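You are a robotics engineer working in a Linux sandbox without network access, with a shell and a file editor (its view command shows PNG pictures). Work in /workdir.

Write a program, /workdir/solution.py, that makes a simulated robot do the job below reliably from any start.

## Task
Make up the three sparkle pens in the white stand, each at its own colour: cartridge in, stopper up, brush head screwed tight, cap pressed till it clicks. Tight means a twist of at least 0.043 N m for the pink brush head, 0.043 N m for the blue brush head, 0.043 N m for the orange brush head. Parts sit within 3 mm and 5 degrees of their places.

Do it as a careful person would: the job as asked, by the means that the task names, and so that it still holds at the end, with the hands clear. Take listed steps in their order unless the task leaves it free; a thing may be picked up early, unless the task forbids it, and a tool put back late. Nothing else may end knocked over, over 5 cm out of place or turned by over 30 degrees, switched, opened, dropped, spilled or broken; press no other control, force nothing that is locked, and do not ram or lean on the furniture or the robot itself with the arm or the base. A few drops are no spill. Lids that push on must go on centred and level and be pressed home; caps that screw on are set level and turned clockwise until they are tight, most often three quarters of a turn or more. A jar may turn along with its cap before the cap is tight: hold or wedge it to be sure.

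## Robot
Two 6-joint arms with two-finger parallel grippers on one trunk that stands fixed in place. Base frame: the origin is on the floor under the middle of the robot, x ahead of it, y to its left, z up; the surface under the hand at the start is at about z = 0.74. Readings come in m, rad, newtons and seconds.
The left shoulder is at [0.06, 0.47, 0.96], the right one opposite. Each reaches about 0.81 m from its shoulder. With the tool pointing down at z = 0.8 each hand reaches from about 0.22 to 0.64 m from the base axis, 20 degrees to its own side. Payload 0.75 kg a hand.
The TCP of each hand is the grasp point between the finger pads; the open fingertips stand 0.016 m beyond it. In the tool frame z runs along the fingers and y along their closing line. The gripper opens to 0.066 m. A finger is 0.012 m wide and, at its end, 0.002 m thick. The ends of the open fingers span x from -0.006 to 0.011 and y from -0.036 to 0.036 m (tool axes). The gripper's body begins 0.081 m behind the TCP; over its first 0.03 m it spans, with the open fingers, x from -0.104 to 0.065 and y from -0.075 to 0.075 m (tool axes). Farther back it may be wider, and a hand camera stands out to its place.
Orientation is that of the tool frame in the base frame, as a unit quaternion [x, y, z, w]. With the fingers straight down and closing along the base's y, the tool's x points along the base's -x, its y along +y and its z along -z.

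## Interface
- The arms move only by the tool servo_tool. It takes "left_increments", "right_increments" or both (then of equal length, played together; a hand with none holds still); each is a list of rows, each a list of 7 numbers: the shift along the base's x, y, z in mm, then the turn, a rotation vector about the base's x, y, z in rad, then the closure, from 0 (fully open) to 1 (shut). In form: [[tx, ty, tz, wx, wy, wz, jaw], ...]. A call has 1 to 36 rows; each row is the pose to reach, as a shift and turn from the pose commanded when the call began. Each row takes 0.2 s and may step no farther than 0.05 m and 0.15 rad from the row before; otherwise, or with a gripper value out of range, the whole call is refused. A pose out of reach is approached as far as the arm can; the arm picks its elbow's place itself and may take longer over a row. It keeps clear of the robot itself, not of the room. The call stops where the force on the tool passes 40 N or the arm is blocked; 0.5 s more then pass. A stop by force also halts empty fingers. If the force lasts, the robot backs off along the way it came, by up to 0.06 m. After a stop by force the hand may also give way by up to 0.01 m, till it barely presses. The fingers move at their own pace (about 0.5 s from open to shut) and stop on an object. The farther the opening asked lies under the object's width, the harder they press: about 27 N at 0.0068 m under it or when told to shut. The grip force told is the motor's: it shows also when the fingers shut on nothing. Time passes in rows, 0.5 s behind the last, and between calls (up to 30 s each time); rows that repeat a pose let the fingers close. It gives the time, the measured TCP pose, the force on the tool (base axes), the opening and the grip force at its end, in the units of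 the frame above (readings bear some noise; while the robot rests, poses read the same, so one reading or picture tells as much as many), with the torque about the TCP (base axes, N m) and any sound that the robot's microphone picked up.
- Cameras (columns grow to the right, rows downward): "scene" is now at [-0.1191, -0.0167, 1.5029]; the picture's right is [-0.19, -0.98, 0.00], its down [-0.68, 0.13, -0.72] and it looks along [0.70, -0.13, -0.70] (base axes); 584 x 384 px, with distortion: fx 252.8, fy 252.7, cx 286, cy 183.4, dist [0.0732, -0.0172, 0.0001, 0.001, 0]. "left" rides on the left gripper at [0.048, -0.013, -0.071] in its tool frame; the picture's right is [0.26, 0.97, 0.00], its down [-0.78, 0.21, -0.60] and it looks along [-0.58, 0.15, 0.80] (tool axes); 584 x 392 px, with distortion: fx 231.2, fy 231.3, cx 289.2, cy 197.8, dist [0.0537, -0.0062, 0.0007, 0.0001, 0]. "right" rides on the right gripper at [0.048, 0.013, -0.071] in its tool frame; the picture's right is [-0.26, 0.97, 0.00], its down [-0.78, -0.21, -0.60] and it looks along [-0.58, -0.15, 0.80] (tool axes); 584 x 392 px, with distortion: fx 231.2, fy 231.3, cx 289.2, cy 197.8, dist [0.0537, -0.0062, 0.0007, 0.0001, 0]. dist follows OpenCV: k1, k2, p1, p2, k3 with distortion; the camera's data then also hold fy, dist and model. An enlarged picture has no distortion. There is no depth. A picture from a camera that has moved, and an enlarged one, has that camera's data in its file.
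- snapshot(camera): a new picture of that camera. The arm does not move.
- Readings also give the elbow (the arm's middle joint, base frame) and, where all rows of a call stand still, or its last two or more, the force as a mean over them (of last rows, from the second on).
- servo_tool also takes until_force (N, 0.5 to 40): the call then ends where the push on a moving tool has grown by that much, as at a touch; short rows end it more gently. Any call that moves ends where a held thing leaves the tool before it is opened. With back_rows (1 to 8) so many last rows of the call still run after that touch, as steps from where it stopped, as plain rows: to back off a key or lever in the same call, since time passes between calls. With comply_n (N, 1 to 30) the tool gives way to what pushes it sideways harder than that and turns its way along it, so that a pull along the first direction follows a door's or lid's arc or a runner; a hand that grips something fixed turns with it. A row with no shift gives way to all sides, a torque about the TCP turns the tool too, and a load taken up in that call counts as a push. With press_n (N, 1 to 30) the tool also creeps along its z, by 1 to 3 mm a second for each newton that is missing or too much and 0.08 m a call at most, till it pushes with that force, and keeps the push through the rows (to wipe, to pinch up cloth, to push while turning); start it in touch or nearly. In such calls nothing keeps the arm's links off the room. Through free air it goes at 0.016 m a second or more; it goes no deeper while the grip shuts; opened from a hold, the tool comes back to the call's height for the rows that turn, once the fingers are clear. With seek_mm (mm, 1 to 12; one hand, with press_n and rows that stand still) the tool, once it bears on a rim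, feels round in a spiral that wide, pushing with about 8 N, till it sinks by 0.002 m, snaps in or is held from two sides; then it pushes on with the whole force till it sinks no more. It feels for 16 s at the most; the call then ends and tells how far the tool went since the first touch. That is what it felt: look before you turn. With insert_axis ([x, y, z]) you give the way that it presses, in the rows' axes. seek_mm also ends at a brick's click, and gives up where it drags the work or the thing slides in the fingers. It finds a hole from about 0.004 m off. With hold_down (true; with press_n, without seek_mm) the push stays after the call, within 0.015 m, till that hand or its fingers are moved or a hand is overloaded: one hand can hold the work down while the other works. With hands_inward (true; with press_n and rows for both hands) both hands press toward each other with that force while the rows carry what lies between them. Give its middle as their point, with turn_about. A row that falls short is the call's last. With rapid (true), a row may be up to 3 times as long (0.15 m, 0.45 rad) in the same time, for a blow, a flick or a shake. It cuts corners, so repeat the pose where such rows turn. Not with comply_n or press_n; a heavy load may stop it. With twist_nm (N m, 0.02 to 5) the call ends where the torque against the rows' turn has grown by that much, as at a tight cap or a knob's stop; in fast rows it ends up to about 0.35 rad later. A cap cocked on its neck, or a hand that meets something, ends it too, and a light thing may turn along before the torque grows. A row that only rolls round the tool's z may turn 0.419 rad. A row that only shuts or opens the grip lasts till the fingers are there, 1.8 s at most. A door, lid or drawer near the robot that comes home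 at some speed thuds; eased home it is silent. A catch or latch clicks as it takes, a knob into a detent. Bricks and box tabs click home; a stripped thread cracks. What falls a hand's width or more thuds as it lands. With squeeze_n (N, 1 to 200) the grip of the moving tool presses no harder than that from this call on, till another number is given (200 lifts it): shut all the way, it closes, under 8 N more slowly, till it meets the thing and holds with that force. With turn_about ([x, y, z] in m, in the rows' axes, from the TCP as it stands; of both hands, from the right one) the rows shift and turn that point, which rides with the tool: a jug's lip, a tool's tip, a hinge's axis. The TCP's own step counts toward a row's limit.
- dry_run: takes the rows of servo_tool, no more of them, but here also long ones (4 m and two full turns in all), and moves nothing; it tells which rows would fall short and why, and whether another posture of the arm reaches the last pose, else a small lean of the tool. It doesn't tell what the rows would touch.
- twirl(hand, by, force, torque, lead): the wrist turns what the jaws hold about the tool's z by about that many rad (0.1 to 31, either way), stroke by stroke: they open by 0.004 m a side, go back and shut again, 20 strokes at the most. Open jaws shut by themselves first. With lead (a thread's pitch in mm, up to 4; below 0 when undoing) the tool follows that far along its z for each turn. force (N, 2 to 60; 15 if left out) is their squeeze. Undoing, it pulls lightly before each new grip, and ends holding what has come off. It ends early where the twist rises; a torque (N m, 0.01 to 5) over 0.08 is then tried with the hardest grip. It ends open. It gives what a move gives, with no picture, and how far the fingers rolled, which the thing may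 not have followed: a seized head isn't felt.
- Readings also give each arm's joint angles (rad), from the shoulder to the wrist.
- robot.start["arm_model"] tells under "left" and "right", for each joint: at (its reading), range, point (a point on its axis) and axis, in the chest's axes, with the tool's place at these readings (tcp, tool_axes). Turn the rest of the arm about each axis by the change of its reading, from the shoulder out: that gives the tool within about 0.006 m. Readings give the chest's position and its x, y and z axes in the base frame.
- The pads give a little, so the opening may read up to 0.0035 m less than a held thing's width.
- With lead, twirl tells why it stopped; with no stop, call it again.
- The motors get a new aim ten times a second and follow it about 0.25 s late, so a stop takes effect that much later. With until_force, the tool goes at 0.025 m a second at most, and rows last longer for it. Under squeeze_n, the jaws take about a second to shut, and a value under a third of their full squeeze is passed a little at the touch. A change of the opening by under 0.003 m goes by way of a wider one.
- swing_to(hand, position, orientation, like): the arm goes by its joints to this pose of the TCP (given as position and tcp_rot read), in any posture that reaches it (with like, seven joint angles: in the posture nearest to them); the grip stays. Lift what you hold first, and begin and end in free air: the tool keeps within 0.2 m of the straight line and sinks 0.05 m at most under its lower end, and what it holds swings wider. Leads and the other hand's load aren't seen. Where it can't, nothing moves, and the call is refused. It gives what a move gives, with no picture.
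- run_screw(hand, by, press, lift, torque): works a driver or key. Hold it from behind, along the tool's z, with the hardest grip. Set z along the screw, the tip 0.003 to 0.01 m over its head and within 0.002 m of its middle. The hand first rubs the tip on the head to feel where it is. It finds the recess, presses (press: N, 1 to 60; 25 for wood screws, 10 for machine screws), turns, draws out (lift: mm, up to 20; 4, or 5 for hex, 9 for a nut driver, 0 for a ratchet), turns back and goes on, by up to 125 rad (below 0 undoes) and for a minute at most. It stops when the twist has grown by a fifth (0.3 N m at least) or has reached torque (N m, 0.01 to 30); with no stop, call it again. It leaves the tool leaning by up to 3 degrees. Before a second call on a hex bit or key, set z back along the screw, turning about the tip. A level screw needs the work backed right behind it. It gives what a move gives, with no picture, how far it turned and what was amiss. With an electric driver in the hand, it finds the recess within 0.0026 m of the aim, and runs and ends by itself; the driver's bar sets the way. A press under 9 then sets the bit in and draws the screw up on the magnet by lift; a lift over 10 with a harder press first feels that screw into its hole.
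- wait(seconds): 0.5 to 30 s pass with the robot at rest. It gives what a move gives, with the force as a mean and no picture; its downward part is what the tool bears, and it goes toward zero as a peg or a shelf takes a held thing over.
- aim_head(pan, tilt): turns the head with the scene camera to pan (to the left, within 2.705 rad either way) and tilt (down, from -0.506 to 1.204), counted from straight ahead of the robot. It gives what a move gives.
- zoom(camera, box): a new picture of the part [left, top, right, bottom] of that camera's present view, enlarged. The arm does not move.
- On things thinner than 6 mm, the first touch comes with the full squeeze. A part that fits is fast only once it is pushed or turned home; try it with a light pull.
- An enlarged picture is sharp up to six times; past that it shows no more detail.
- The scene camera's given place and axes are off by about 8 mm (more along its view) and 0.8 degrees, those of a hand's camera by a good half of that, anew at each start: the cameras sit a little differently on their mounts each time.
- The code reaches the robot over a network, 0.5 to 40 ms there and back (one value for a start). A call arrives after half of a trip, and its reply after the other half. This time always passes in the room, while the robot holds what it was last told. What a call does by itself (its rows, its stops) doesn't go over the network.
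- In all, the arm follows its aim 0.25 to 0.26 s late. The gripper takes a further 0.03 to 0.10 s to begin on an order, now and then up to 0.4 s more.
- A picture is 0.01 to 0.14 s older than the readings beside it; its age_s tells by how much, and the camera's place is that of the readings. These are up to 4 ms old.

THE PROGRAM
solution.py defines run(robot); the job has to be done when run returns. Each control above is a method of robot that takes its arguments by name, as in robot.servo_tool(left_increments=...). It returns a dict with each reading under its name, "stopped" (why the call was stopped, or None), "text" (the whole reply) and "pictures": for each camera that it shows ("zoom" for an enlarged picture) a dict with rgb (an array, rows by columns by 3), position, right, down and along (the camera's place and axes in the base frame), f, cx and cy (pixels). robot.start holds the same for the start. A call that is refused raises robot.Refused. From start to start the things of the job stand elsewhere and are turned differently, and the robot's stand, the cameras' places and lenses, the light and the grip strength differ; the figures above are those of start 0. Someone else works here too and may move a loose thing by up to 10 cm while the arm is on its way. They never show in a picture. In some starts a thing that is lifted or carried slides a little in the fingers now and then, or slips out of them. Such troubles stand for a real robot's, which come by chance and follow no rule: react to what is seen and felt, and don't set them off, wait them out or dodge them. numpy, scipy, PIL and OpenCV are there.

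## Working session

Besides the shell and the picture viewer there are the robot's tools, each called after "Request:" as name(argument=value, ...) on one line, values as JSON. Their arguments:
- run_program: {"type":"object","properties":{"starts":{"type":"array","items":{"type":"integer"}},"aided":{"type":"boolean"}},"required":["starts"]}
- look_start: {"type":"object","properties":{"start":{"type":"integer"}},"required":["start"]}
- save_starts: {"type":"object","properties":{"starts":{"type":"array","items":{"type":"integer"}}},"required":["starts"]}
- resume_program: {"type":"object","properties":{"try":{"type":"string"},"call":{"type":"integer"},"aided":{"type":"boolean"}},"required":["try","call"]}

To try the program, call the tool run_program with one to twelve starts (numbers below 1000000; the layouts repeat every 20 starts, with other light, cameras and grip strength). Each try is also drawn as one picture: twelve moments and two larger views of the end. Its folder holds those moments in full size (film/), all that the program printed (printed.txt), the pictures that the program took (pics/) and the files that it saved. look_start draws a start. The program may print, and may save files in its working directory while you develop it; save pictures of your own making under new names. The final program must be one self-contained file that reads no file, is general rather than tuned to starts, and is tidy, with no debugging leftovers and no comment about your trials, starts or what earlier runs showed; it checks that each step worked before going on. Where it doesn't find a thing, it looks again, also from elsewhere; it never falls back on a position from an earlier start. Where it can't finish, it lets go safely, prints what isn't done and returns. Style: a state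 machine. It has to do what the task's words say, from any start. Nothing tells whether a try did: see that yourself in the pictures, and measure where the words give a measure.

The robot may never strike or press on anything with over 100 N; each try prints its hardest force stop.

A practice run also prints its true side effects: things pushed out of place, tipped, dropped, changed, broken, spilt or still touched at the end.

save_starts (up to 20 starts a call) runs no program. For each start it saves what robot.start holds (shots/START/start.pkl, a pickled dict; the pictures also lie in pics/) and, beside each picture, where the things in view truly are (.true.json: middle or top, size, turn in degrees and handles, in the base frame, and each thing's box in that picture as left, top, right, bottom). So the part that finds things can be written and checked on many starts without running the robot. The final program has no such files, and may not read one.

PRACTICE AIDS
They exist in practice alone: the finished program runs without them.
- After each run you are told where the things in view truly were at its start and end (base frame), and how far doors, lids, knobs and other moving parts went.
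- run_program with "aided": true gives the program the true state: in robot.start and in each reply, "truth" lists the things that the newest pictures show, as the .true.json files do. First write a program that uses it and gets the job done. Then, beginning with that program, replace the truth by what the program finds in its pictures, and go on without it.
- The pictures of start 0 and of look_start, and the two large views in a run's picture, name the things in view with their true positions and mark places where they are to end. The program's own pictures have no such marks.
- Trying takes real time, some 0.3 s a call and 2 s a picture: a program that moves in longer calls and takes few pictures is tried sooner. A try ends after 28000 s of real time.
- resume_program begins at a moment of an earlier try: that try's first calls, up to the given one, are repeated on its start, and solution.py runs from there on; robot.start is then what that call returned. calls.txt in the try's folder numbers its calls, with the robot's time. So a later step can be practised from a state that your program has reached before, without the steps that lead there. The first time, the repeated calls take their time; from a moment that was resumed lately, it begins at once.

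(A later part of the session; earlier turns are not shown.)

```bash
cd /workdir; ls; wc -l src/*; cat build.sh; cat src/b_arm.py
```

```text
__pycache__
build.sh
dev
mont.py
pics
runs
shots
solution.py
src
start0
t1.py
t2.py
t3.py
t4.py
t5.py
t6.py
t7.py
t8.py
tab.py
v
  268 src/a_geom.py
  230 src/b_arm.py
  308 src/c_sight.py
  104 src/d_room.py
  651 src/e_job.py
 1561 total
#!/bin/bash
# usage: build.sh [python lines appended to the dev harness] ; build.sh final
cd /workdir
cat src/a_geom.py src/c_sight.py src/b_arm.py src/d_room.py src/e_job.py > solution.py
if [ "$1" != final ]; then cat dev/log.py >> solution.py; echo "$1" >> solution.py; fi
python3 -m py_compile solution.py && wc -l solution.py

# ---------------------------------------------------------------- the arms

JOINTS = [0, 1, 3, 4, 5, 6]                                      # the readings that belong to real joints
SLACK = np.array([4.5, 9.5, 5.0, 2.0, 2.0, 4.5]) * 1e-3          # the lag that friction surely gives each joint, rad
OPENING = 66 * MM


class Arm:
    """One arm. It learns from the grid how its hand truly lies, and moves it by true poses."""

    # Spread of the unknowns: joint zeros, the arm's foot, the camera's shift and turn on its mount.
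    PRIOR = np.r_[np.radians([1.5, 1, 1, 3, 3, 5]), [15 * MM] * 3, [4 * MM] * 3, np.radians([0.4] * 3)]

    def __init__(self, robot, side):
        self.robot, self.side = robot, side
        model, chest = robot.start["arm_model"][side], np.array(robot.start["chest position"])
        self.axes = unit(np.array(model["axis"])[JOINTS])
        self.points = np.array(model["point"])[JOINTS] + chest
        self.zero = np.array(model["at"])[JOINTS]
        self.limits = np.array(model["range"])[JOINTS]
        self.home = pose(np.array(model["tool_axes"]).T, model["tcp"] + chest)
        self.mount = inverse(self.home) @ View(robot.start["pictures"][side]).told
        self.errors, self.sightings = np.zeros(15), []
        self.load = np.zeros(6)
        self.jaw, self.carried = 0.0, None
        self.sign = 1 if side == "left" else -1
        self.read(robot.start)

    # kinematics

    def forward(self, q):
        """The tool's pose as the motors tell it, and its Jacobian."""
        rotation, shift, axes, points = np.eye(3), np.zeros(3), [], []
        for axis, point, angle in zip(self.axes, self.points, q - self.zero):
            axes.append(rotation @ axis)
            points.append(rotation @ point + shift)
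            rotation = rotation @ turn(axis * angle)
            shift = points[-1] - rotation @ point
        frame = np.r_[np.c_[rotation, shift], [[0, 0, 0, 1]]] @ self.home
        return frame, np.r_[np.cross(axes, frame[:3, 3] - np.array(points)).T, np.array(axes).T]

    def solve(self, target, q):
        """The joint angles near q that the motors would tell as target."""
        for _ in range(30):
            frame, jacobian = self.forward(q)
            error = gap(target, frame)
            if np.abs(error).max() < 1e-5:
                break
            step = np.linalg.solve(jacobian.T @ jacobian + 1e-6 * np.eye(6), jacobian.T @ error)
            q = q + step * min(1, 0.4 / np.abs(step).max())
        return q

    def posture(self, target):
        """The joint angles for a true pose, elbow up and wrist bent. None where it is not well within reach."""
        motion = shifted(target, -self.errors[6:9]) @ inverse(self.home)
        shoulder, elbow, wrist = self.points[[1, 2, 4]]
        upper, fore, reach = elbow - shoulder, wrist - elbow, apply(motion, wrist) - shoulder
        cosine = (reach @ reach - upper @ upper - fore @ fore) / (2 * np.linalg.norm(upper) * np.linalg.norm(fore))
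        if not -0.8 < cosine < 0.95:
            return None
        a, d = self.axes, np.zeros(6)
        d[0] = angle_about(a[0], upper + fore, reach)
        d[2] = np.arccos(cosine) - angle_about(a[2], upper, fore)
        d[1] = angle_about(a[1], upper + turn(a[2] * d[2]) @ fore, turn(-a[0] * d[0]) @ reach)
        rest = (turn(a[0] * d[0]) @ turn(a[1] * d[1]) @ turn(a[2] * d[2])).T @ motion[:3, :3]
        d[4] = np.arccos(np.clip(a[3] @ rest @ a[5], -1, 1)) - angle_about(a[4], a[3], a[5])
        d[3] = angle_about(a[3], turn(a[4] * d[4]) @ a[5], rest @ a[5])
        d[5] = angle_about(a[5], a[4], (turn(a[3] * d[3]) @ turn(a[4] * d[4])).T @ rest @ a[4])
        q = (self.zero + d - self.errors[:6] + np.pi) % (2 * np.pi) - np.pi
        inside = (q > self.limits[:, 0] + 0.12) & (q < self.limits[:, 1] - 0.12)
        return q if inside.all() and q[4] > 0.3 else None

    def true_tool(self, q, errors=None):
        errors = self.errors if errors is None else errors
        return shifted(self.forward(q + errors[:6])[0], errors[6:9])

    def true_mount(self, errors=None):
        return moved(self.mount, (self.errors if errors is None else errors)[9:])

    def joints_for(self, target, q):
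        return self.solve(shifted(target, -self.errors[6:9]), q + self.errors[:6]) - self.errors[:6]

    @property
    def tool(self):
        return self.true_tool(self.q)

    def calibrate(self, q, camera, weight):
        """Take in one sighting of the hand camera's true pose."""
        blur = np.diag([(0.2 * MM) ** 2] * 3 + [1e-3 ** 2] * 3)
        root = np.linalg.cholesky(np.linalg.inv(np.linalg.inv(weight + np.eye(6)) + blur)).T
        self.sightings.append((q, camera, root))
        used = self.sightings[:6] + self.sightings[6:][-14:]

        def misfit(errors):
            mount = self.true_mount(errors)
            return np.array([root @ gap(seen, self.true_tool(q, errors) @ mount) for q, seen, root in used])

        for _ in range(3 if len(used) < 6 else 1):
            base = misfit(self.errors)
            slope = np.stack([(misfit(self.errors + 1e-5 * e) - base) / 1e-5 for e in np.eye(15)], -1)
            trust = 1 / (1 + (base ** 2).mean(1) / 9) if len(used) > 5 else np.ones(len(used))
            normal = np.einsum("n,nki,nkj->ij", trust, slope, slope) + np.diag(self.PRIOR ** -2.0)
            pull = np.einsum("n,nki,nk->i", trust, slope, base) + self.errors / self.PRIOR ** 2
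            self.errors = self.errors - np.linalg.solve(normal, pull)

    def glance(self, board):
        """A picture from the hand's camera, posed by the joints alone."""
        view = View(self.robot.snapshot(camera=self.side)["pictures"][self.side])
        q = self.solve(view.told @ inverse(self.mount), self.q)
        self.load, self.q = self.load + self.q - q, q
        view.frame = self.tool @ self.true_mount()
        view.balance(board)
        return view

    def look(self, board, points=None):
        """A picture posed with the help of the grid; an enlarged one round the points where some are given."""
        wide = self.glance(board)
        fit = fit_grid(wide, board, False)
        if fit and np.linalg.norm(fit[0][:3, 3] - wide.eye) < 6 * MM:
            self.calibrate(self.q, *fit)
            reckoned, weight = self.tool @ self.true_mount(), fit[1] / 4
            firmness = np.diag(np.repeat([0.7 * MM, 3e-3], 3) ** -2.0)
            wide.frame = moved(reckoned, np.linalg.solve(weight + firmness, weight @ gap(fit[0], reckoned)))
        if points is None:
            return wide
        pixels, limit = wide.project(points), np.array(wide.rgb.shape[1::-1])
        size = limit * np.clip((np.ptp(pixels, axis=0) / limit).max(), 0.17, 0.9)
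        corner = np.clip((pixels.min(0) + pixels.max(0) - size) / 2, 0, limit - size)
        box = [int(value) for value in (*corner, *(corner + size))]
        close = View(self.robot.zoom(camera=self.side, box=box)["pictures"]["zoom"])
        close.frame, close.ground = wide.frame @ inverse(wide.told) @ close.told, wide.ground
        return close

    # readings and motion

    def read(self, reply):
        """Joint angles that agree best with all of a reply's readings."""
        side = self.side
        q = np.array(reply[side + "_joint angles"])[JOINTS]
        frame, jacobian = self.forward(q)
        told = pose(Rotation.from_quat(reply[side + "_tcp_rot"]).as_matrix(), reply[side + "_position"])
        sharpness = 1 / np.array([6e-5] * 3 + [8e-4] * 3)
        slope = jacobian * sharpness[:, None]
        self.q = q + np.linalg.solve(slope.T @ slope + np.eye(6) / 6e-4 ** 2, slope.T @ (gap(told, frame) * sharpness))
        self.width = reply[side + "_grip_width"]
        self.reply = reply

    def send(self, steps, **options):
        """Play rows of shift and turn, and keep track of how far each joint's friction is taken up."""
        before = self.q
        frame = self.forward(before)[0]
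        rows = [[*map(float, step[:3] / MM), *map(float, step[3:]), float(self.jaw)] for step in steps]
        self.read(self.robot.servo_tool(**{self.side + "_increments": rows}, **options))
        asked = self.solve(moved(frame, steps[-1]), self.q) - before
        made = self.q - before
        self.load = np.clip(self.load + asked - made, -1.2 * SLACK, 1.2 * SLACK)
        slid = (np.abs(made) > 2.5e-3) & (made * asked > 0)
        self.load[slid] = (np.sign(made) * 1.2 * SLACK)[slid]
        if self.carried and self.width < self.carried.shape.radius:
            self.carried = None
            raise Trouble("the part is not in the fingers")
        if self.reply["stopped"]:
            self.load = np.zeros(6)
            raise Trouble(f"the {self.side} arm was stopped: {self.reply['stopped']}")
        return self.reply

    def travel(self, targets, pace=35 * MM):
        """Go through the true poses by straight lines, leading each joint by its friction."""
        q, lead, way = self.q, self.load, []
        for start, target in zip([self.tool] + targets, targets):
            leg = gap(target, start)
            count = int(max(np.linalg.norm(leg[:3]) / pace, np.linalg.norm(leg[3:]) / 0.1)) + 1
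            for k in range(1, count + 1):
                last, q = q, self.joints_for(moved(start, leg * k / count), q)
                lead = np.clip(lead + 2 * (q - last), -SLACK, SLACK)
                way.append(self.forward(q + lead - self.load)[0])
        way.append(way[-1])
        origin = self.forward(self.q)[0]
        for first in range(0, len(way), 34):
            batch = way[first:first + 34]
            self.send([gap(frame, origin) for frame in batch])
            origin = batch[-1]

    def nudge(self, shift, in_tool, spin=np.zeros(3), pace=4 * MM, **options):
        """Shift a point of the tool a little, asking for as much more as friction will swallow."""
        frame, jacobian = self.forward(self.q)
        to_point = jacobian[:3] + np.cross(jacobian[3:].T, frame[:3, :3] @ in_tool).T
        to_joints = np.linalg.inv(jacobian)
        load = np.clip(self.load, -SLACK, SLACK) + to_joints[:, 3:] @ spin
        ask = np.array(shift, float)
        for _ in range(60):
            pushed = load + to_joints[:, :3] @ ask
            miss = shift - to_point @ (pushed - np.clip(pushed, -SLACK, SLACK))
            ask += 0.7 * miss * (np.linalg.norm(miss) > 0.15 * MM)
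        count = int(max(np.linalg.norm(shift) / pace, np.linalg.norm(spin) / 0.04)) + 1
        rows = [np.r_[ask + shift * (k / count - 1), spin * k / count] for k in range(1, count + 1)]
        return self.send(rows, **options)

    def miss(self, target, in_tool):
        return apply(target, in_tool) - apply(self.tool, in_tool)

    def settle(self, target, in_tool, within=0.5 * MM, height=1.5 * MM, angle=0.014, tries=12):
        """Bring a point of the tool to where it lies in the target pose."""
        for k in range(tries):
            miss, spin = self.miss(target, in_tool), gap(target, self.tool)[3:]
            level = np.linalg.norm(spin) < angle or k > tries / 2
            if level and np.linalg.norm(miss[:2]) < within and abs(miss[2]) < height:
                return True
            if 0 < miss[2] < height:
                miss[2] = 0
            self.nudge(0.85 * miss, in_tool, spin * (not level))
        return False

    def lower(self, target, in_tool, step=3 * MM, give=7 * MM, steer=0.7):
        """Sink to the target in steps, keeping plumb over it. False where something bears the tool first."""
        unanswered = 0
        while unanswered < give:
            miss = self.miss(target, in_tool)
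            if miss[2] > -0.6 * MM:
                return True
            sink = np.clip(-miss[2], 1.0 * MM, step)
            self.nudge(np.r_[steer * miss[:2], -sink], in_tool)
            unanswered = max(0, unanswered + sink - 2 * (self.miss(target, in_tool)[2] - miss[2]))
        self.send([np.r_[UP * unanswered / 2, 0, 0, 0]])
        return False

    def set_jaws(self, width, **options):
        self.jaw = float(np.clip(1 - width / OPENING, 0, 1))
        self.send([np.zeros(6)] * 2, **options)
```

```bash
cd /workdir; cat src/e_job.py | head -420
```

```text
# ---------------------------------------------------------------- the job

class Handling(NamedTuple):
    """How a kind of part is gripped and put in. The last four are heights of its foot."""
    height: float           # of the grip above the part's foot
    point: np.ndarray       # where that lies in the tool's frame
    opening: float
    squeeze: float
    entry: float            # where it meets the rim of its place
    caught: float           # where it is surely in
    release: float          # where it is let go
    seat: float             # where it rests then


def handling(height, point, opening, squeeze, *levels):
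    return Handling(height * MM, np.array(point) * MM, opening * MM, squeeze, *(BOARD_Z + np.array(levels) * MM))


HANDLING = {
    "barrel": handling(66, (4.5, 0, 5), 34, 25, 30, 24, 8, 6),
    "cartridge": handling(77.5, (5, 0, 9), 24, 14, 96, 86, 29, 20.5),
    "head": handling(14, (5, 0, 9), 34, 18, 96, 97.5, 91, 93),
    "cap": handling(26, (5, 0, 7), 32, 27, 136, 118, 111, 108),
}
HOVER = 25 * MM                     # a held part is measured this far above its place
TIGHT_Z = BOARD_Z + 88 * MM         # the foot of a head that is screwed home
TIGHT_TORQUE = 0.043
THREAD = 900                        # degrees from the thread's start to its end
ATTEMPTS = 6


class Plan(NamedTuple):
    merit: float
    arm: Arm
    grasp: np.ndarray
    point: np.ndarray       # of the grip, in the tool's frame
    goal: np.ndarray        # the part's pose where it is let go
    aside: bool             # the goal is only a better place to take it from


def standoff(tool):
    """The pose from which the open fingers go round a part, and to which they leave it."""
    return shifted(tool, 25 * MM * UP - 35 * MM * tool[:3, 2])


def at_height(frame, z):
    return shifted(frame, (z - frame[2, 3]) * UP)


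def around(frame, low, high, radius):
    """The corners of a box round a stretch of a part's axis."""
    return apply(frame, list(product((-radius, radius), (-radius, radius), (low, high))))


class Job:
    """The state machine: each state is a method that returns the next state."""

    def __init__(self, robot):
        self.robot = robot
        self.arms = [Arm(robot, "left"), Arm(robot, "right")]
        self.board = self.stand = self.scene_fix = None
        self.sockets, self.loose, self.mounted = {}, {}, {}
        self.fixtures = np.zeros((0, 4))
        self.steps, self.done, self.failures = [], set(), {}
        self.part = self.plan = self.taken_from = None
        self.examined, self.misses, self.fastened = 0, 0, False

    def run(self):
        state, mishaps = self.clear_view, 0
        while state and mishaps < 40:
            try:
                state = state()
            except (Trouble, self.robot.Refused) as trouble:
                print(f"{' '.join(self.part or ['setting up'])}: {trouble}")
                self.failures[self.part] = self.failures.get(self.part, 0) + 1
                state, mishaps = self.recover, mishaps + 1
        missing = [f"{colour} {kind}" for colour, kind in product(TINTS, SHAPES) if (colour, kind) not in self.done]
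        print("Not done: " + ", ".join(missing) if missing else "All three pens are made up.")

    # what is known of the room

    @property
    def shape(self):
        return SHAPES[self.part[1]]

    @property
    def handling(self):
        return HANDLING[self.part[1]]

    def other(self, arm):
        return self.arms[arm is self.arms[0]]

    def surroundings(self, hands=(), ignore=(), hand_balls=HAND_BALLS):
        """The fixtures, the stand, the parts but for those to ignore, and hands at the given poses."""
        top = apply(self.stand, lattice(STAND_HALF - 2 * MM, 8 * MM)).reshape(-1, 3) - 3 * MM * UP
        balls = [self.fixtures, np.c_[top, np.full(len(top), 3 * MM)]]
        balls += [SHAPES[part[1]].balls(frame) for part, frame in {**self.loose, **self.mounted}.items()
                  if part not in ignore]
        balls += [np.c_[apply(tool, hand_balls[:, :3]), hand_balls[:, 3]] for tool in hands]
        return Surroundings(self.board, np.concatenate(balls))

    def pen(self):
        return [part for part in self.mounted if part[0] == self.part[0]]

    def place(self):
        """The point over which the present part goes in."""
        colour, kind = self.part
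        if kind == "barrel":
            return apply(self.stand, self.sockets[colour])
        if kind == "cap":
            return apply(self.mounted[colour, "head"], 25 * MM * UP)
        return apply(self.mounted[colour, "barrel"], SHAPES["barrel"].length * UP)

    def spot(self, view, colour, kinds, centre, reach):
        """The loose parts of one colour in a picture; its label and its other known parts are passed over."""
        label = np.array(list(product((-30, -11), (-19, 19), (2, -20)))) * MM + self.sockets[colour]
        known = [apply(self.stand, label)]
        known += [around(frame, 0, SHAPES[part[1]].length + 2 * MM, SHAPES[part[1]].radius + 1 * MM)
                  for part, frame in {**self.loose, **self.mounted}.items() if part[0] == colour and part[1] not in kinds]
        return find_parts(view, self.board, colour, kinds, known, centre, reach)

    def refine(self, views, frame, spin=0.15):
        """The present part's pose, from pictures that show it at rest near frame."""
        lying, barrel = is_lying(frame), self.part[1] == "barrel"
        rise = 1.5 if lying or frame[2, 3] > BOARD_Z + 2 * MM else 0.2
        spread = doubt(np.array([2.5, 2.5, rise]) * MM, 0.03 if lying else 0.012, spin if lying or barrel else 1e-4)
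        return fit_outline(views, self.shape.shown(self.part[0], frame), frame, spread)

    def view_of(self, arm, frame, margin):
        return arm.look(self.board, around(frame, -margin, self.shape.length + margin, self.shape.radius + margin))

    # moving about

    def go(self, arm, target):
        if np.abs(gap(target, arm.tool)).max() > 0.012:
            arm.travel(self.surroundings([self.other(arm).tool]).route(arm, target))

    def parked(self, arm):
        return tool_pose(np.array([0.30, arm.sign * 0.56, 1.08]), arm.sign * 10, 0)

    def park(self, *arms):
        for arm in arms:
            self.go(arm, self.parked(arm))

    def reach_round(self, arm, grasp, point):
        """From the stand-off, bring the open fingers round a part."""
        above = at_height(grasp, arm.tool[2, 3] - 15 * MM)
        arm.travel([above])
        arm.settle(above, point, within=1.2 * MM, height=4 * MM, tries=6)
        arm.lower(grasp, point, step=10 * MM)
        if arm.miss(grasp, point)[2] < -4 * MM:
            raise Trouble("the fingers met something")
        arm.settle(grasp, point, within=0.7 * MM, height=1 * MM, tries=6)

    def let_go(self, arm):
        arm.carried = None
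        arm.set_jaws(self.handling.opening)
        arm.travel([shifted(arm.tool, 20 * MM * UP), standoff(arm.tool)], pace=12 * MM)

    def watch(self, worker, tools, point):
        """Bring the other hand's camera to where it sees the point from across the worker's."""
        arm, ignore = self.other(worker), self.pen() + [self.part]
        room, sight = self.surroundings(tools), self.surroundings(tools[:1], ignore, HAND_BALLS[2:])
        along = heading_of(point - apply(tools[0], worker.mount[:3, 3]))
        options = []
        for heading, elevation, distance in product(range(-180, 180, 15), (30, 42), (0.19, 0.23, 0.28, 0.34)):
            tool, across = camera_on(arm, point, heading, elevation, distance), abs(np.sin(np.radians(heading - along)))
            if across > 0.4 and sight.in_sight(apply(tool, arm.mount[:3, 3]), point):
                merit = room.merit(arm, [tool], OPENING, enough=50 * MM)
                stays = np.abs(gap(tool, arm.tool)).max() < 0.06
                options.append((merit + 12 * across - 30 * distance + elevation / 12 + 3 * stays, tool, stays))
        best = best_of(options)
        if best is None:
            self.park(arm)
            return [worker]
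        if not best[2]:
            self.go(arm, best[1])
        if arm.jaw:
            arm.set_jaws(OPENING)
        return [worker, arm]

    # planning

    def grasps(self, frame):
        """The tool's poses that grip the present part with level jaws, each with the grip's place in the tool."""
        how = self.handling
        centre = apply(frame, how.height * UP)
        if is_lying(frame):
            top = heading_of(frame[:3, 2])
            for heading, tilt in product((top, top + 180), range(-40, 51, 5)):
                lean, room = np.radians(abs(tilt)), self.shape.radius - 1 * MM
                depth = min(17 * MM - how.point[2], (room - 5 * MM * np.sin(lean)) / np.cos(lean))
                point = np.array([how.point[0], 0, 17 * MM - depth])
                yield tool_pose(centre, heading, tilt, point), point
        else:
            step = 60 if self.part[1] == "barrel" else 15
            for heading, tilt in product(heading_of(frame[:3, 0]) + np.arange(0, 360, step), range(15, 51, 5)):
                yield tool_pose(centre, heading, tilt, how.point), how.point

    def picks(self, frame):
        """(merit, arm, grasp, point) for every way to pick the present part up, the best first."""
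        room, options = self.surroundings(ignore=[self.part]), []
        for arm, (grasp, point) in product(self.arms, list(self.grasps(frame))):
            tools = [grasp, standoff(grasp), shifted(grasp, 35 * MM * UP)]
            options.append((room.merit(arm, tools, self.handling.opening), arm, grasp, point))
        return sorted((option for option in options if np.isfinite(option[0])), key=lambda option: -option[0])

    def plan_direct(self, frame):
        """The best way to take the present part from frame to its place in one grip."""
        how, room = self.handling, self.surroundings(ignore=self.pen() + [self.part])
        spins = heading_of(self.stand[:3, 0]) + np.arange(0, 360, 60 if self.part[1] == "barrel" else 15)
        plans, tried = [], set()
        for merit, arm, grasp, point in self.picks(frame):
            held = inverse(grasp) @ frame
            lean = np.degrees(np.arctan2(-held[0, 2], -held[2, 2]))
            if (arm.side, round(lean / 5)) in tried or abs(lean) > 96:
                continue
            tried.add((arm.side, round(lean / 5)))
            for spin in spins:
                goal = at_height(upright(self.place(), spin), how.release)
                last = goal @ inverse(held)
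                tools = [last, standoff(last), at_height(goal, how.entry + HOVER + 8 * MM) @ inverse(held)]
                total = merit + room.merit(arm, tools, how.opening) - abs(lean - 28) / 12
                plans.append(Plan(total, arm, grasp, point, goal, False))
        return best_of(plans)

    def free_poses(self, arm, frame, held):
        """Poses on open board at which the arm can put the part down as it lay, the best first."""
        room, middle = self.surroundings(ignore=[self.part]), apply(frame, self.shape.middle)
        places = apply(self.board, lattice(BOARD_HALF - 50 * MM, 30 * MM)).reshape(-1, 3)
        space = np.minimum(cdist(places[:, :2], room.balls[:, :2]).min(1), places[:, 0] - DECK_EDGE - 40 * MM)
        liking = np.minimum(space, 70 * MM) - 0.1 * np.linalg.norm(places - [0.36, arm.sign * 0.12, BOARD_Z], axis=1)
        rise = self.shape.radius if is_lying(frame) else self.shape.middle[2]
        options = []
        for place, spin in product(places[np.argsort(-liking)[:8]], np.radians(range(0, 360, 30))):
            goal = shifted(turned_about(frame, UP * spin, middle), place + rise * UP - middle)
            tool = goal @ inverse(held)
            options.append((room.merit(arm, [tool, standoff(tool)], self.handling.opening), goal))
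        return sorted((option for option in options if np.isfinite(option[0])), key=lambda option: -option[0])

    def plan_aside(self, frame):
        """A way to move the present part to where it can be taken from in one grip."""
        picks = sorted(self.picks(frame), key=lambda pick: -pick[0] - 6 * abs(pick[2][2, 2]))
        for merit, arm, grasp, point in picks[:3]:
            plans = []
            for _, goal in self.free_poses(arm, frame, inverse(grasp) @ frame)[:24]:
                onward = self.plan_direct(goal)
                if onward:
                    plans.append(Plan(onward.merit, arm, grasp, point, goal, True))
            if plans:
                return best_of(plans)
        return None

    def plan_strokes(self, centre):
        """The arm, and its tool's poses through the longest clear clockwise stroke about the head."""
        how, room, options = self.handling, self.surroundings(ignore=self.pen()), []
        for arm, tilt in product(self.arms, range(15, 51, 5)):
            tools = [tool_pose(centre, heading, tilt, how.point) for heading in range(180, -180, -10)]
            merits = [room.merit(arm, [tool], how.opening) for tool in tools]
            for first, count in product(range(36), range(4, 11)):
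                chosen = np.arange(first, first + count) % 36
                merit = min(merits[k] for k in chosen) + 12 * np.log(count - 1) - abs(tilt - 28) / 12
                options.append((merit, arm, [tools[k] for k in chosen]))
        for merit, arm, tools in sorted(options, key=lambda option: -option[0]):
            if np.isfinite(merit + room.merit(arm, [standoff(tools[0]), standoff(tools[-1])], how.opening)):
                return arm, tools
        raise Trouble("neither hand can turn it")

    # states: setting up

    def clear_view(self):
        for arm in self.arms:
            arm.set_jaws(OPENING)
            arm.travel([at_height(arm.tool, 1.05), self.parked(arm)])
        return self.find_board

    def find_board(self):
        """Find the board, and by its grid how the scene camera truly points."""
        ahead = np.array([0.42, 0.0, BOARD_Z])
        for pan, tilt in ((0, 0.85), (0.3, 0.85), (-0.3, 0.85), (0, 1.0), (0, 0.7)):
            self.robot.aim_head(pan=pan, tilt=tilt)
            wide = View(self.robot.snapshot(camera="scene")["pictures"]["scene"])
            wide.balance(upright(ahead))
            board, contrast = find_rectangle(wide, -wide.paint("wood"), ahead, BOARD_HALF, 4 * MM, range(-10, 11))
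            view = panorama(self.robot, wide, board)
            fit = fit_grid(view, board, True) if contrast > 0.2 else None
            if fit:
                view.frame = fit[0]
                view.balance(board)
                heading = heading_of(board[:3, 0])
                seen = find_rectangle(view, -view.paint("wood"), board[:3, 3], BOARD_HALF, 4 * MM, [heading])[0]
                cells = np.round(apply(inverse(board), seen[:3, 3]) / GRID) * GRID
                shift = (view.told[:3, 3] - view.eye) * [1, 1, 0]
                self.board = upright(apply(board, cells) + shift, heading)
                self.scene_fix = shifted(view.frame, shift) @ inverse(view.told)
                view.frame = self.scene_fix @ view.told
                if self.take_stock(view):
                    return self.calibrate
        raise Trouble("the board with the stand is not to be seen")

    def take_stock(self, view):
        """Note where the stand, the fixtures and the loose parts are. False where the stand does not show."""
        centre = self.board[:3, 3]
        stand, contrast = find_rectangle(view, -view.paint("dim"), centre + (STAND_Z - BOARD_Z) * UP, STAND_HALF, 2 * MM,
                                         heading_of(self.board[:3, 0]) + np.arange(-45, 46, 3))
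        stand = max((stand, turned_about(stand, np.pi * UP, stand[:3, 3])), key=lambda s: label_colours(view, s).sum())
        labels = label_colours(view, stand)
        if contrast < 0.2 or labels.max(0).min() < 0.4 or len(set(labels.argmax(0))) < 3:
            return False
        if self.stand is None or np.linalg.norm(stand[:3, 3] - self.stand[:3, 3]) > 6 * MM:
            self.mounted = {part: stand @ inverse(self.stand) @ frame for part, frame in self.mounted.items()}
            self.stand, self.sockets = stand, dict(zip(TINTS, SOCKETS[labels.argmax(0)]))
        self.fixtures, self.loose = find_fixtures(view, self.board), {}
        for colour in TINTS:
            kinds = [kind for kind in SHAPES if (colour, kind) not in self.mounted]
            for kind, frame in self.spot(view, colour, kinds, centre, np.inf).items():
                self.loose[colour, kind] = frame
        return True

    def calibrate(self):
        """Learn from a few views of the grid how each hand truly lies; the labels tell one cell from the next."""
        labels = [(colour, apply(self.stand, socket + LABEL)) for colour, socket in self.sockets.items()]
        cells = lattice([2 * GRID] * 2, GRID).reshape(-1, 3) @ self.board[:3, :3].T
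        for arm in self.arms:
            for x, y, z, heading, tilt in ((-120, 100, 170, -40, 5), (-80, 140, 170, -85, 5), (-130, 200, 150, 5, 15),
                                           (-80, 80, 140, -55, 40), (-130, 100, 150, -20, 30)):
                point = self.stand[:3, 3] + np.array([x, arm.sign * y, z]) * MM
                arm.travel([tool_pose(point, arm.sign * heading, tilt)])
                arm.send([np.zeros(6)])
                view = arm.glance(self.board)
                fit = fit_grid(view, self.board, True)
                if fit:
                    view.frame = fit[0]
                    shown = [sum((view.at(colour, label - cell) > 0.6).mean() for colour, label in labels) for cell in cells]
                    if max(shown) > 1.4:
                        arm.calibrate(arm.q, shifted(fit[0], cells[np.argmax(shown)]), fit[1])
            if len(arm.sightings) < 3:
                raise Trouble(f"the {arm.side} hand's camera does not make out the grid")
            self.park(arm)
        for kind in SHAPES:
            source = np.mean([frame[:3, 3] for part, frame in self.loose.items() if part[1] == kind] or [UP], axis=0)
            distance = {colour: np.linalg.norm(apply(self.stand, s) - source) for colour, s in self.sockets.items()}
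            self.steps += [(colour, kind) for colour in sorted(TINTS, key=distance.get, reverse=True)]
        return self.survey

    # states: finding a part

    def survey(self):
        """With the hands out of the way, choose the next part and look the board over."""
        self.park(*self.arms)
        before = dict(zip(list(SHAPES)[1:], SHAPES))
        left = [(colour, kind) for colour, kind in self.steps
                if (colour, kind) not in self.done and self.failures.get((colour, kind), 0) < ATTEMPTS
                and (kind not in before or (colour, before[kind]) in self.done)]
        if not left:
            return None
        self.part, self.examined = left[0], 0
        if self.part in self.mounted:
            return self.inspect
        view = panorama(self.robot, View(self.robot.snapshot(camera="scene")["pictures"]["scene"]), self.board)
        view.frame = self.scene_fix @ view.told
        view.balance(self.board)
        self.take_stock(view)
        if self.part not in self.loose or self.failures.get(self.part, 0) % 3 == 2:
            return self.search
        return self.examine if self.part[1] == "barrel" or is_lying(self.loose[self.part]) else self.choose_grasp

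    def search(self):
        """Look for the part with the hands' cameras, place by place."""
        colour, kind = self.part
        kinds = [other for other in SHAPES if (colour, other) not in self.mounted]
        last = self.loose.pop(self.part, self.stand if self.taken_from is None else self.taken_from)[:3, 3]
        places = apply(self.board, [(x, y, 0) for x in (-0.08, 0.11) for y in np.linspace(-0.36, 0.36, 6)])
        for place in sorted(places, key=lambda place: np.linalg.norm(place - last)):
            room = self.surroundings()
            best = best_of((room.merit(arm, [tool], OPENING, enough=40 * MM) + 4 * abs(tool[0, 1]), arm, tool)
                           for arm, heading in product(self.arms, range(-180, 180, 20))
                           for tool in [camera_on(arm, place, heading, 55, 0.27)])
            if best:
                _, arm, tool = best
                self.park(self.other(arm))
                self.go(arm, tool)
                arm.set_jaws(OPENING)
                view = arm.look(self.board, around(upright(place), 0, 0.05, 0.1))
                found = self.spot(view, colour, kinds, place, 0.14)
                if kind in found:
                    self.loose[self.part] = found[kind]
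                    return self.examine
        raise Trouble("it is not to be found")

    def examine(self):
        """See from two sides how the part stands or lies, and how it is turned."""
        frame, (colour, kind) = self.loose[self.part], self.part
        self.examined += 1
        if self.examined > 4:
            raise Trouble("it does not stay where it is seen")
        middle, room, options = apply(frame, self.shape.middle), self.surroundings(), []
        end_on = kind == "cap" and is_lying(frame)
        headings = heading_of(frame[:3, 2]) + np.array([0, 180]) if end_on else range(0, 360, 20)
        sight = self.surroundings(ignore=[self.part])
        for arm, heading, elevation, distance in product(self.arms, headings, (35, 48), (0.17, 0.21, 0.26)):
            tools = [camera_on(arm, middle, heading + side, elevation, distance) for side in (-15, 15)]
            clear = sum(sight.in_sight(apply(tool, arm.mount[:3, 3]), middle + 8 * MM * UP) for tool in tools)
            options.append((room.merit(arm, tools, OPENING, enough=30 * MM) + 4 * clear - 40 * distance, arm, tools))
        best = best_of(options)
        if best is None:
            return self.choose_grasp
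        _, arm, tools = best
        self.park(self.other(arm))
        arm.set_jaws(OPENING)
        views = []
        for tool in tools:
            self.go(arm, tool)
            views.append(self.view_of(arm, frame, 18 * MM))
        guesses = [frame] + [guess for view in views for guess in self.spot(view, colour, [kind], middle, 0.06).values()]
        if kind == "barrel":
            guesses = [guess @ upright(np.zeros(3), spin) for guess in guesses for spin in (0, 20, 40)]
        fit = max((self.refine(views, guess) for guess in guesses), key=lambda fit: fit.support)
```

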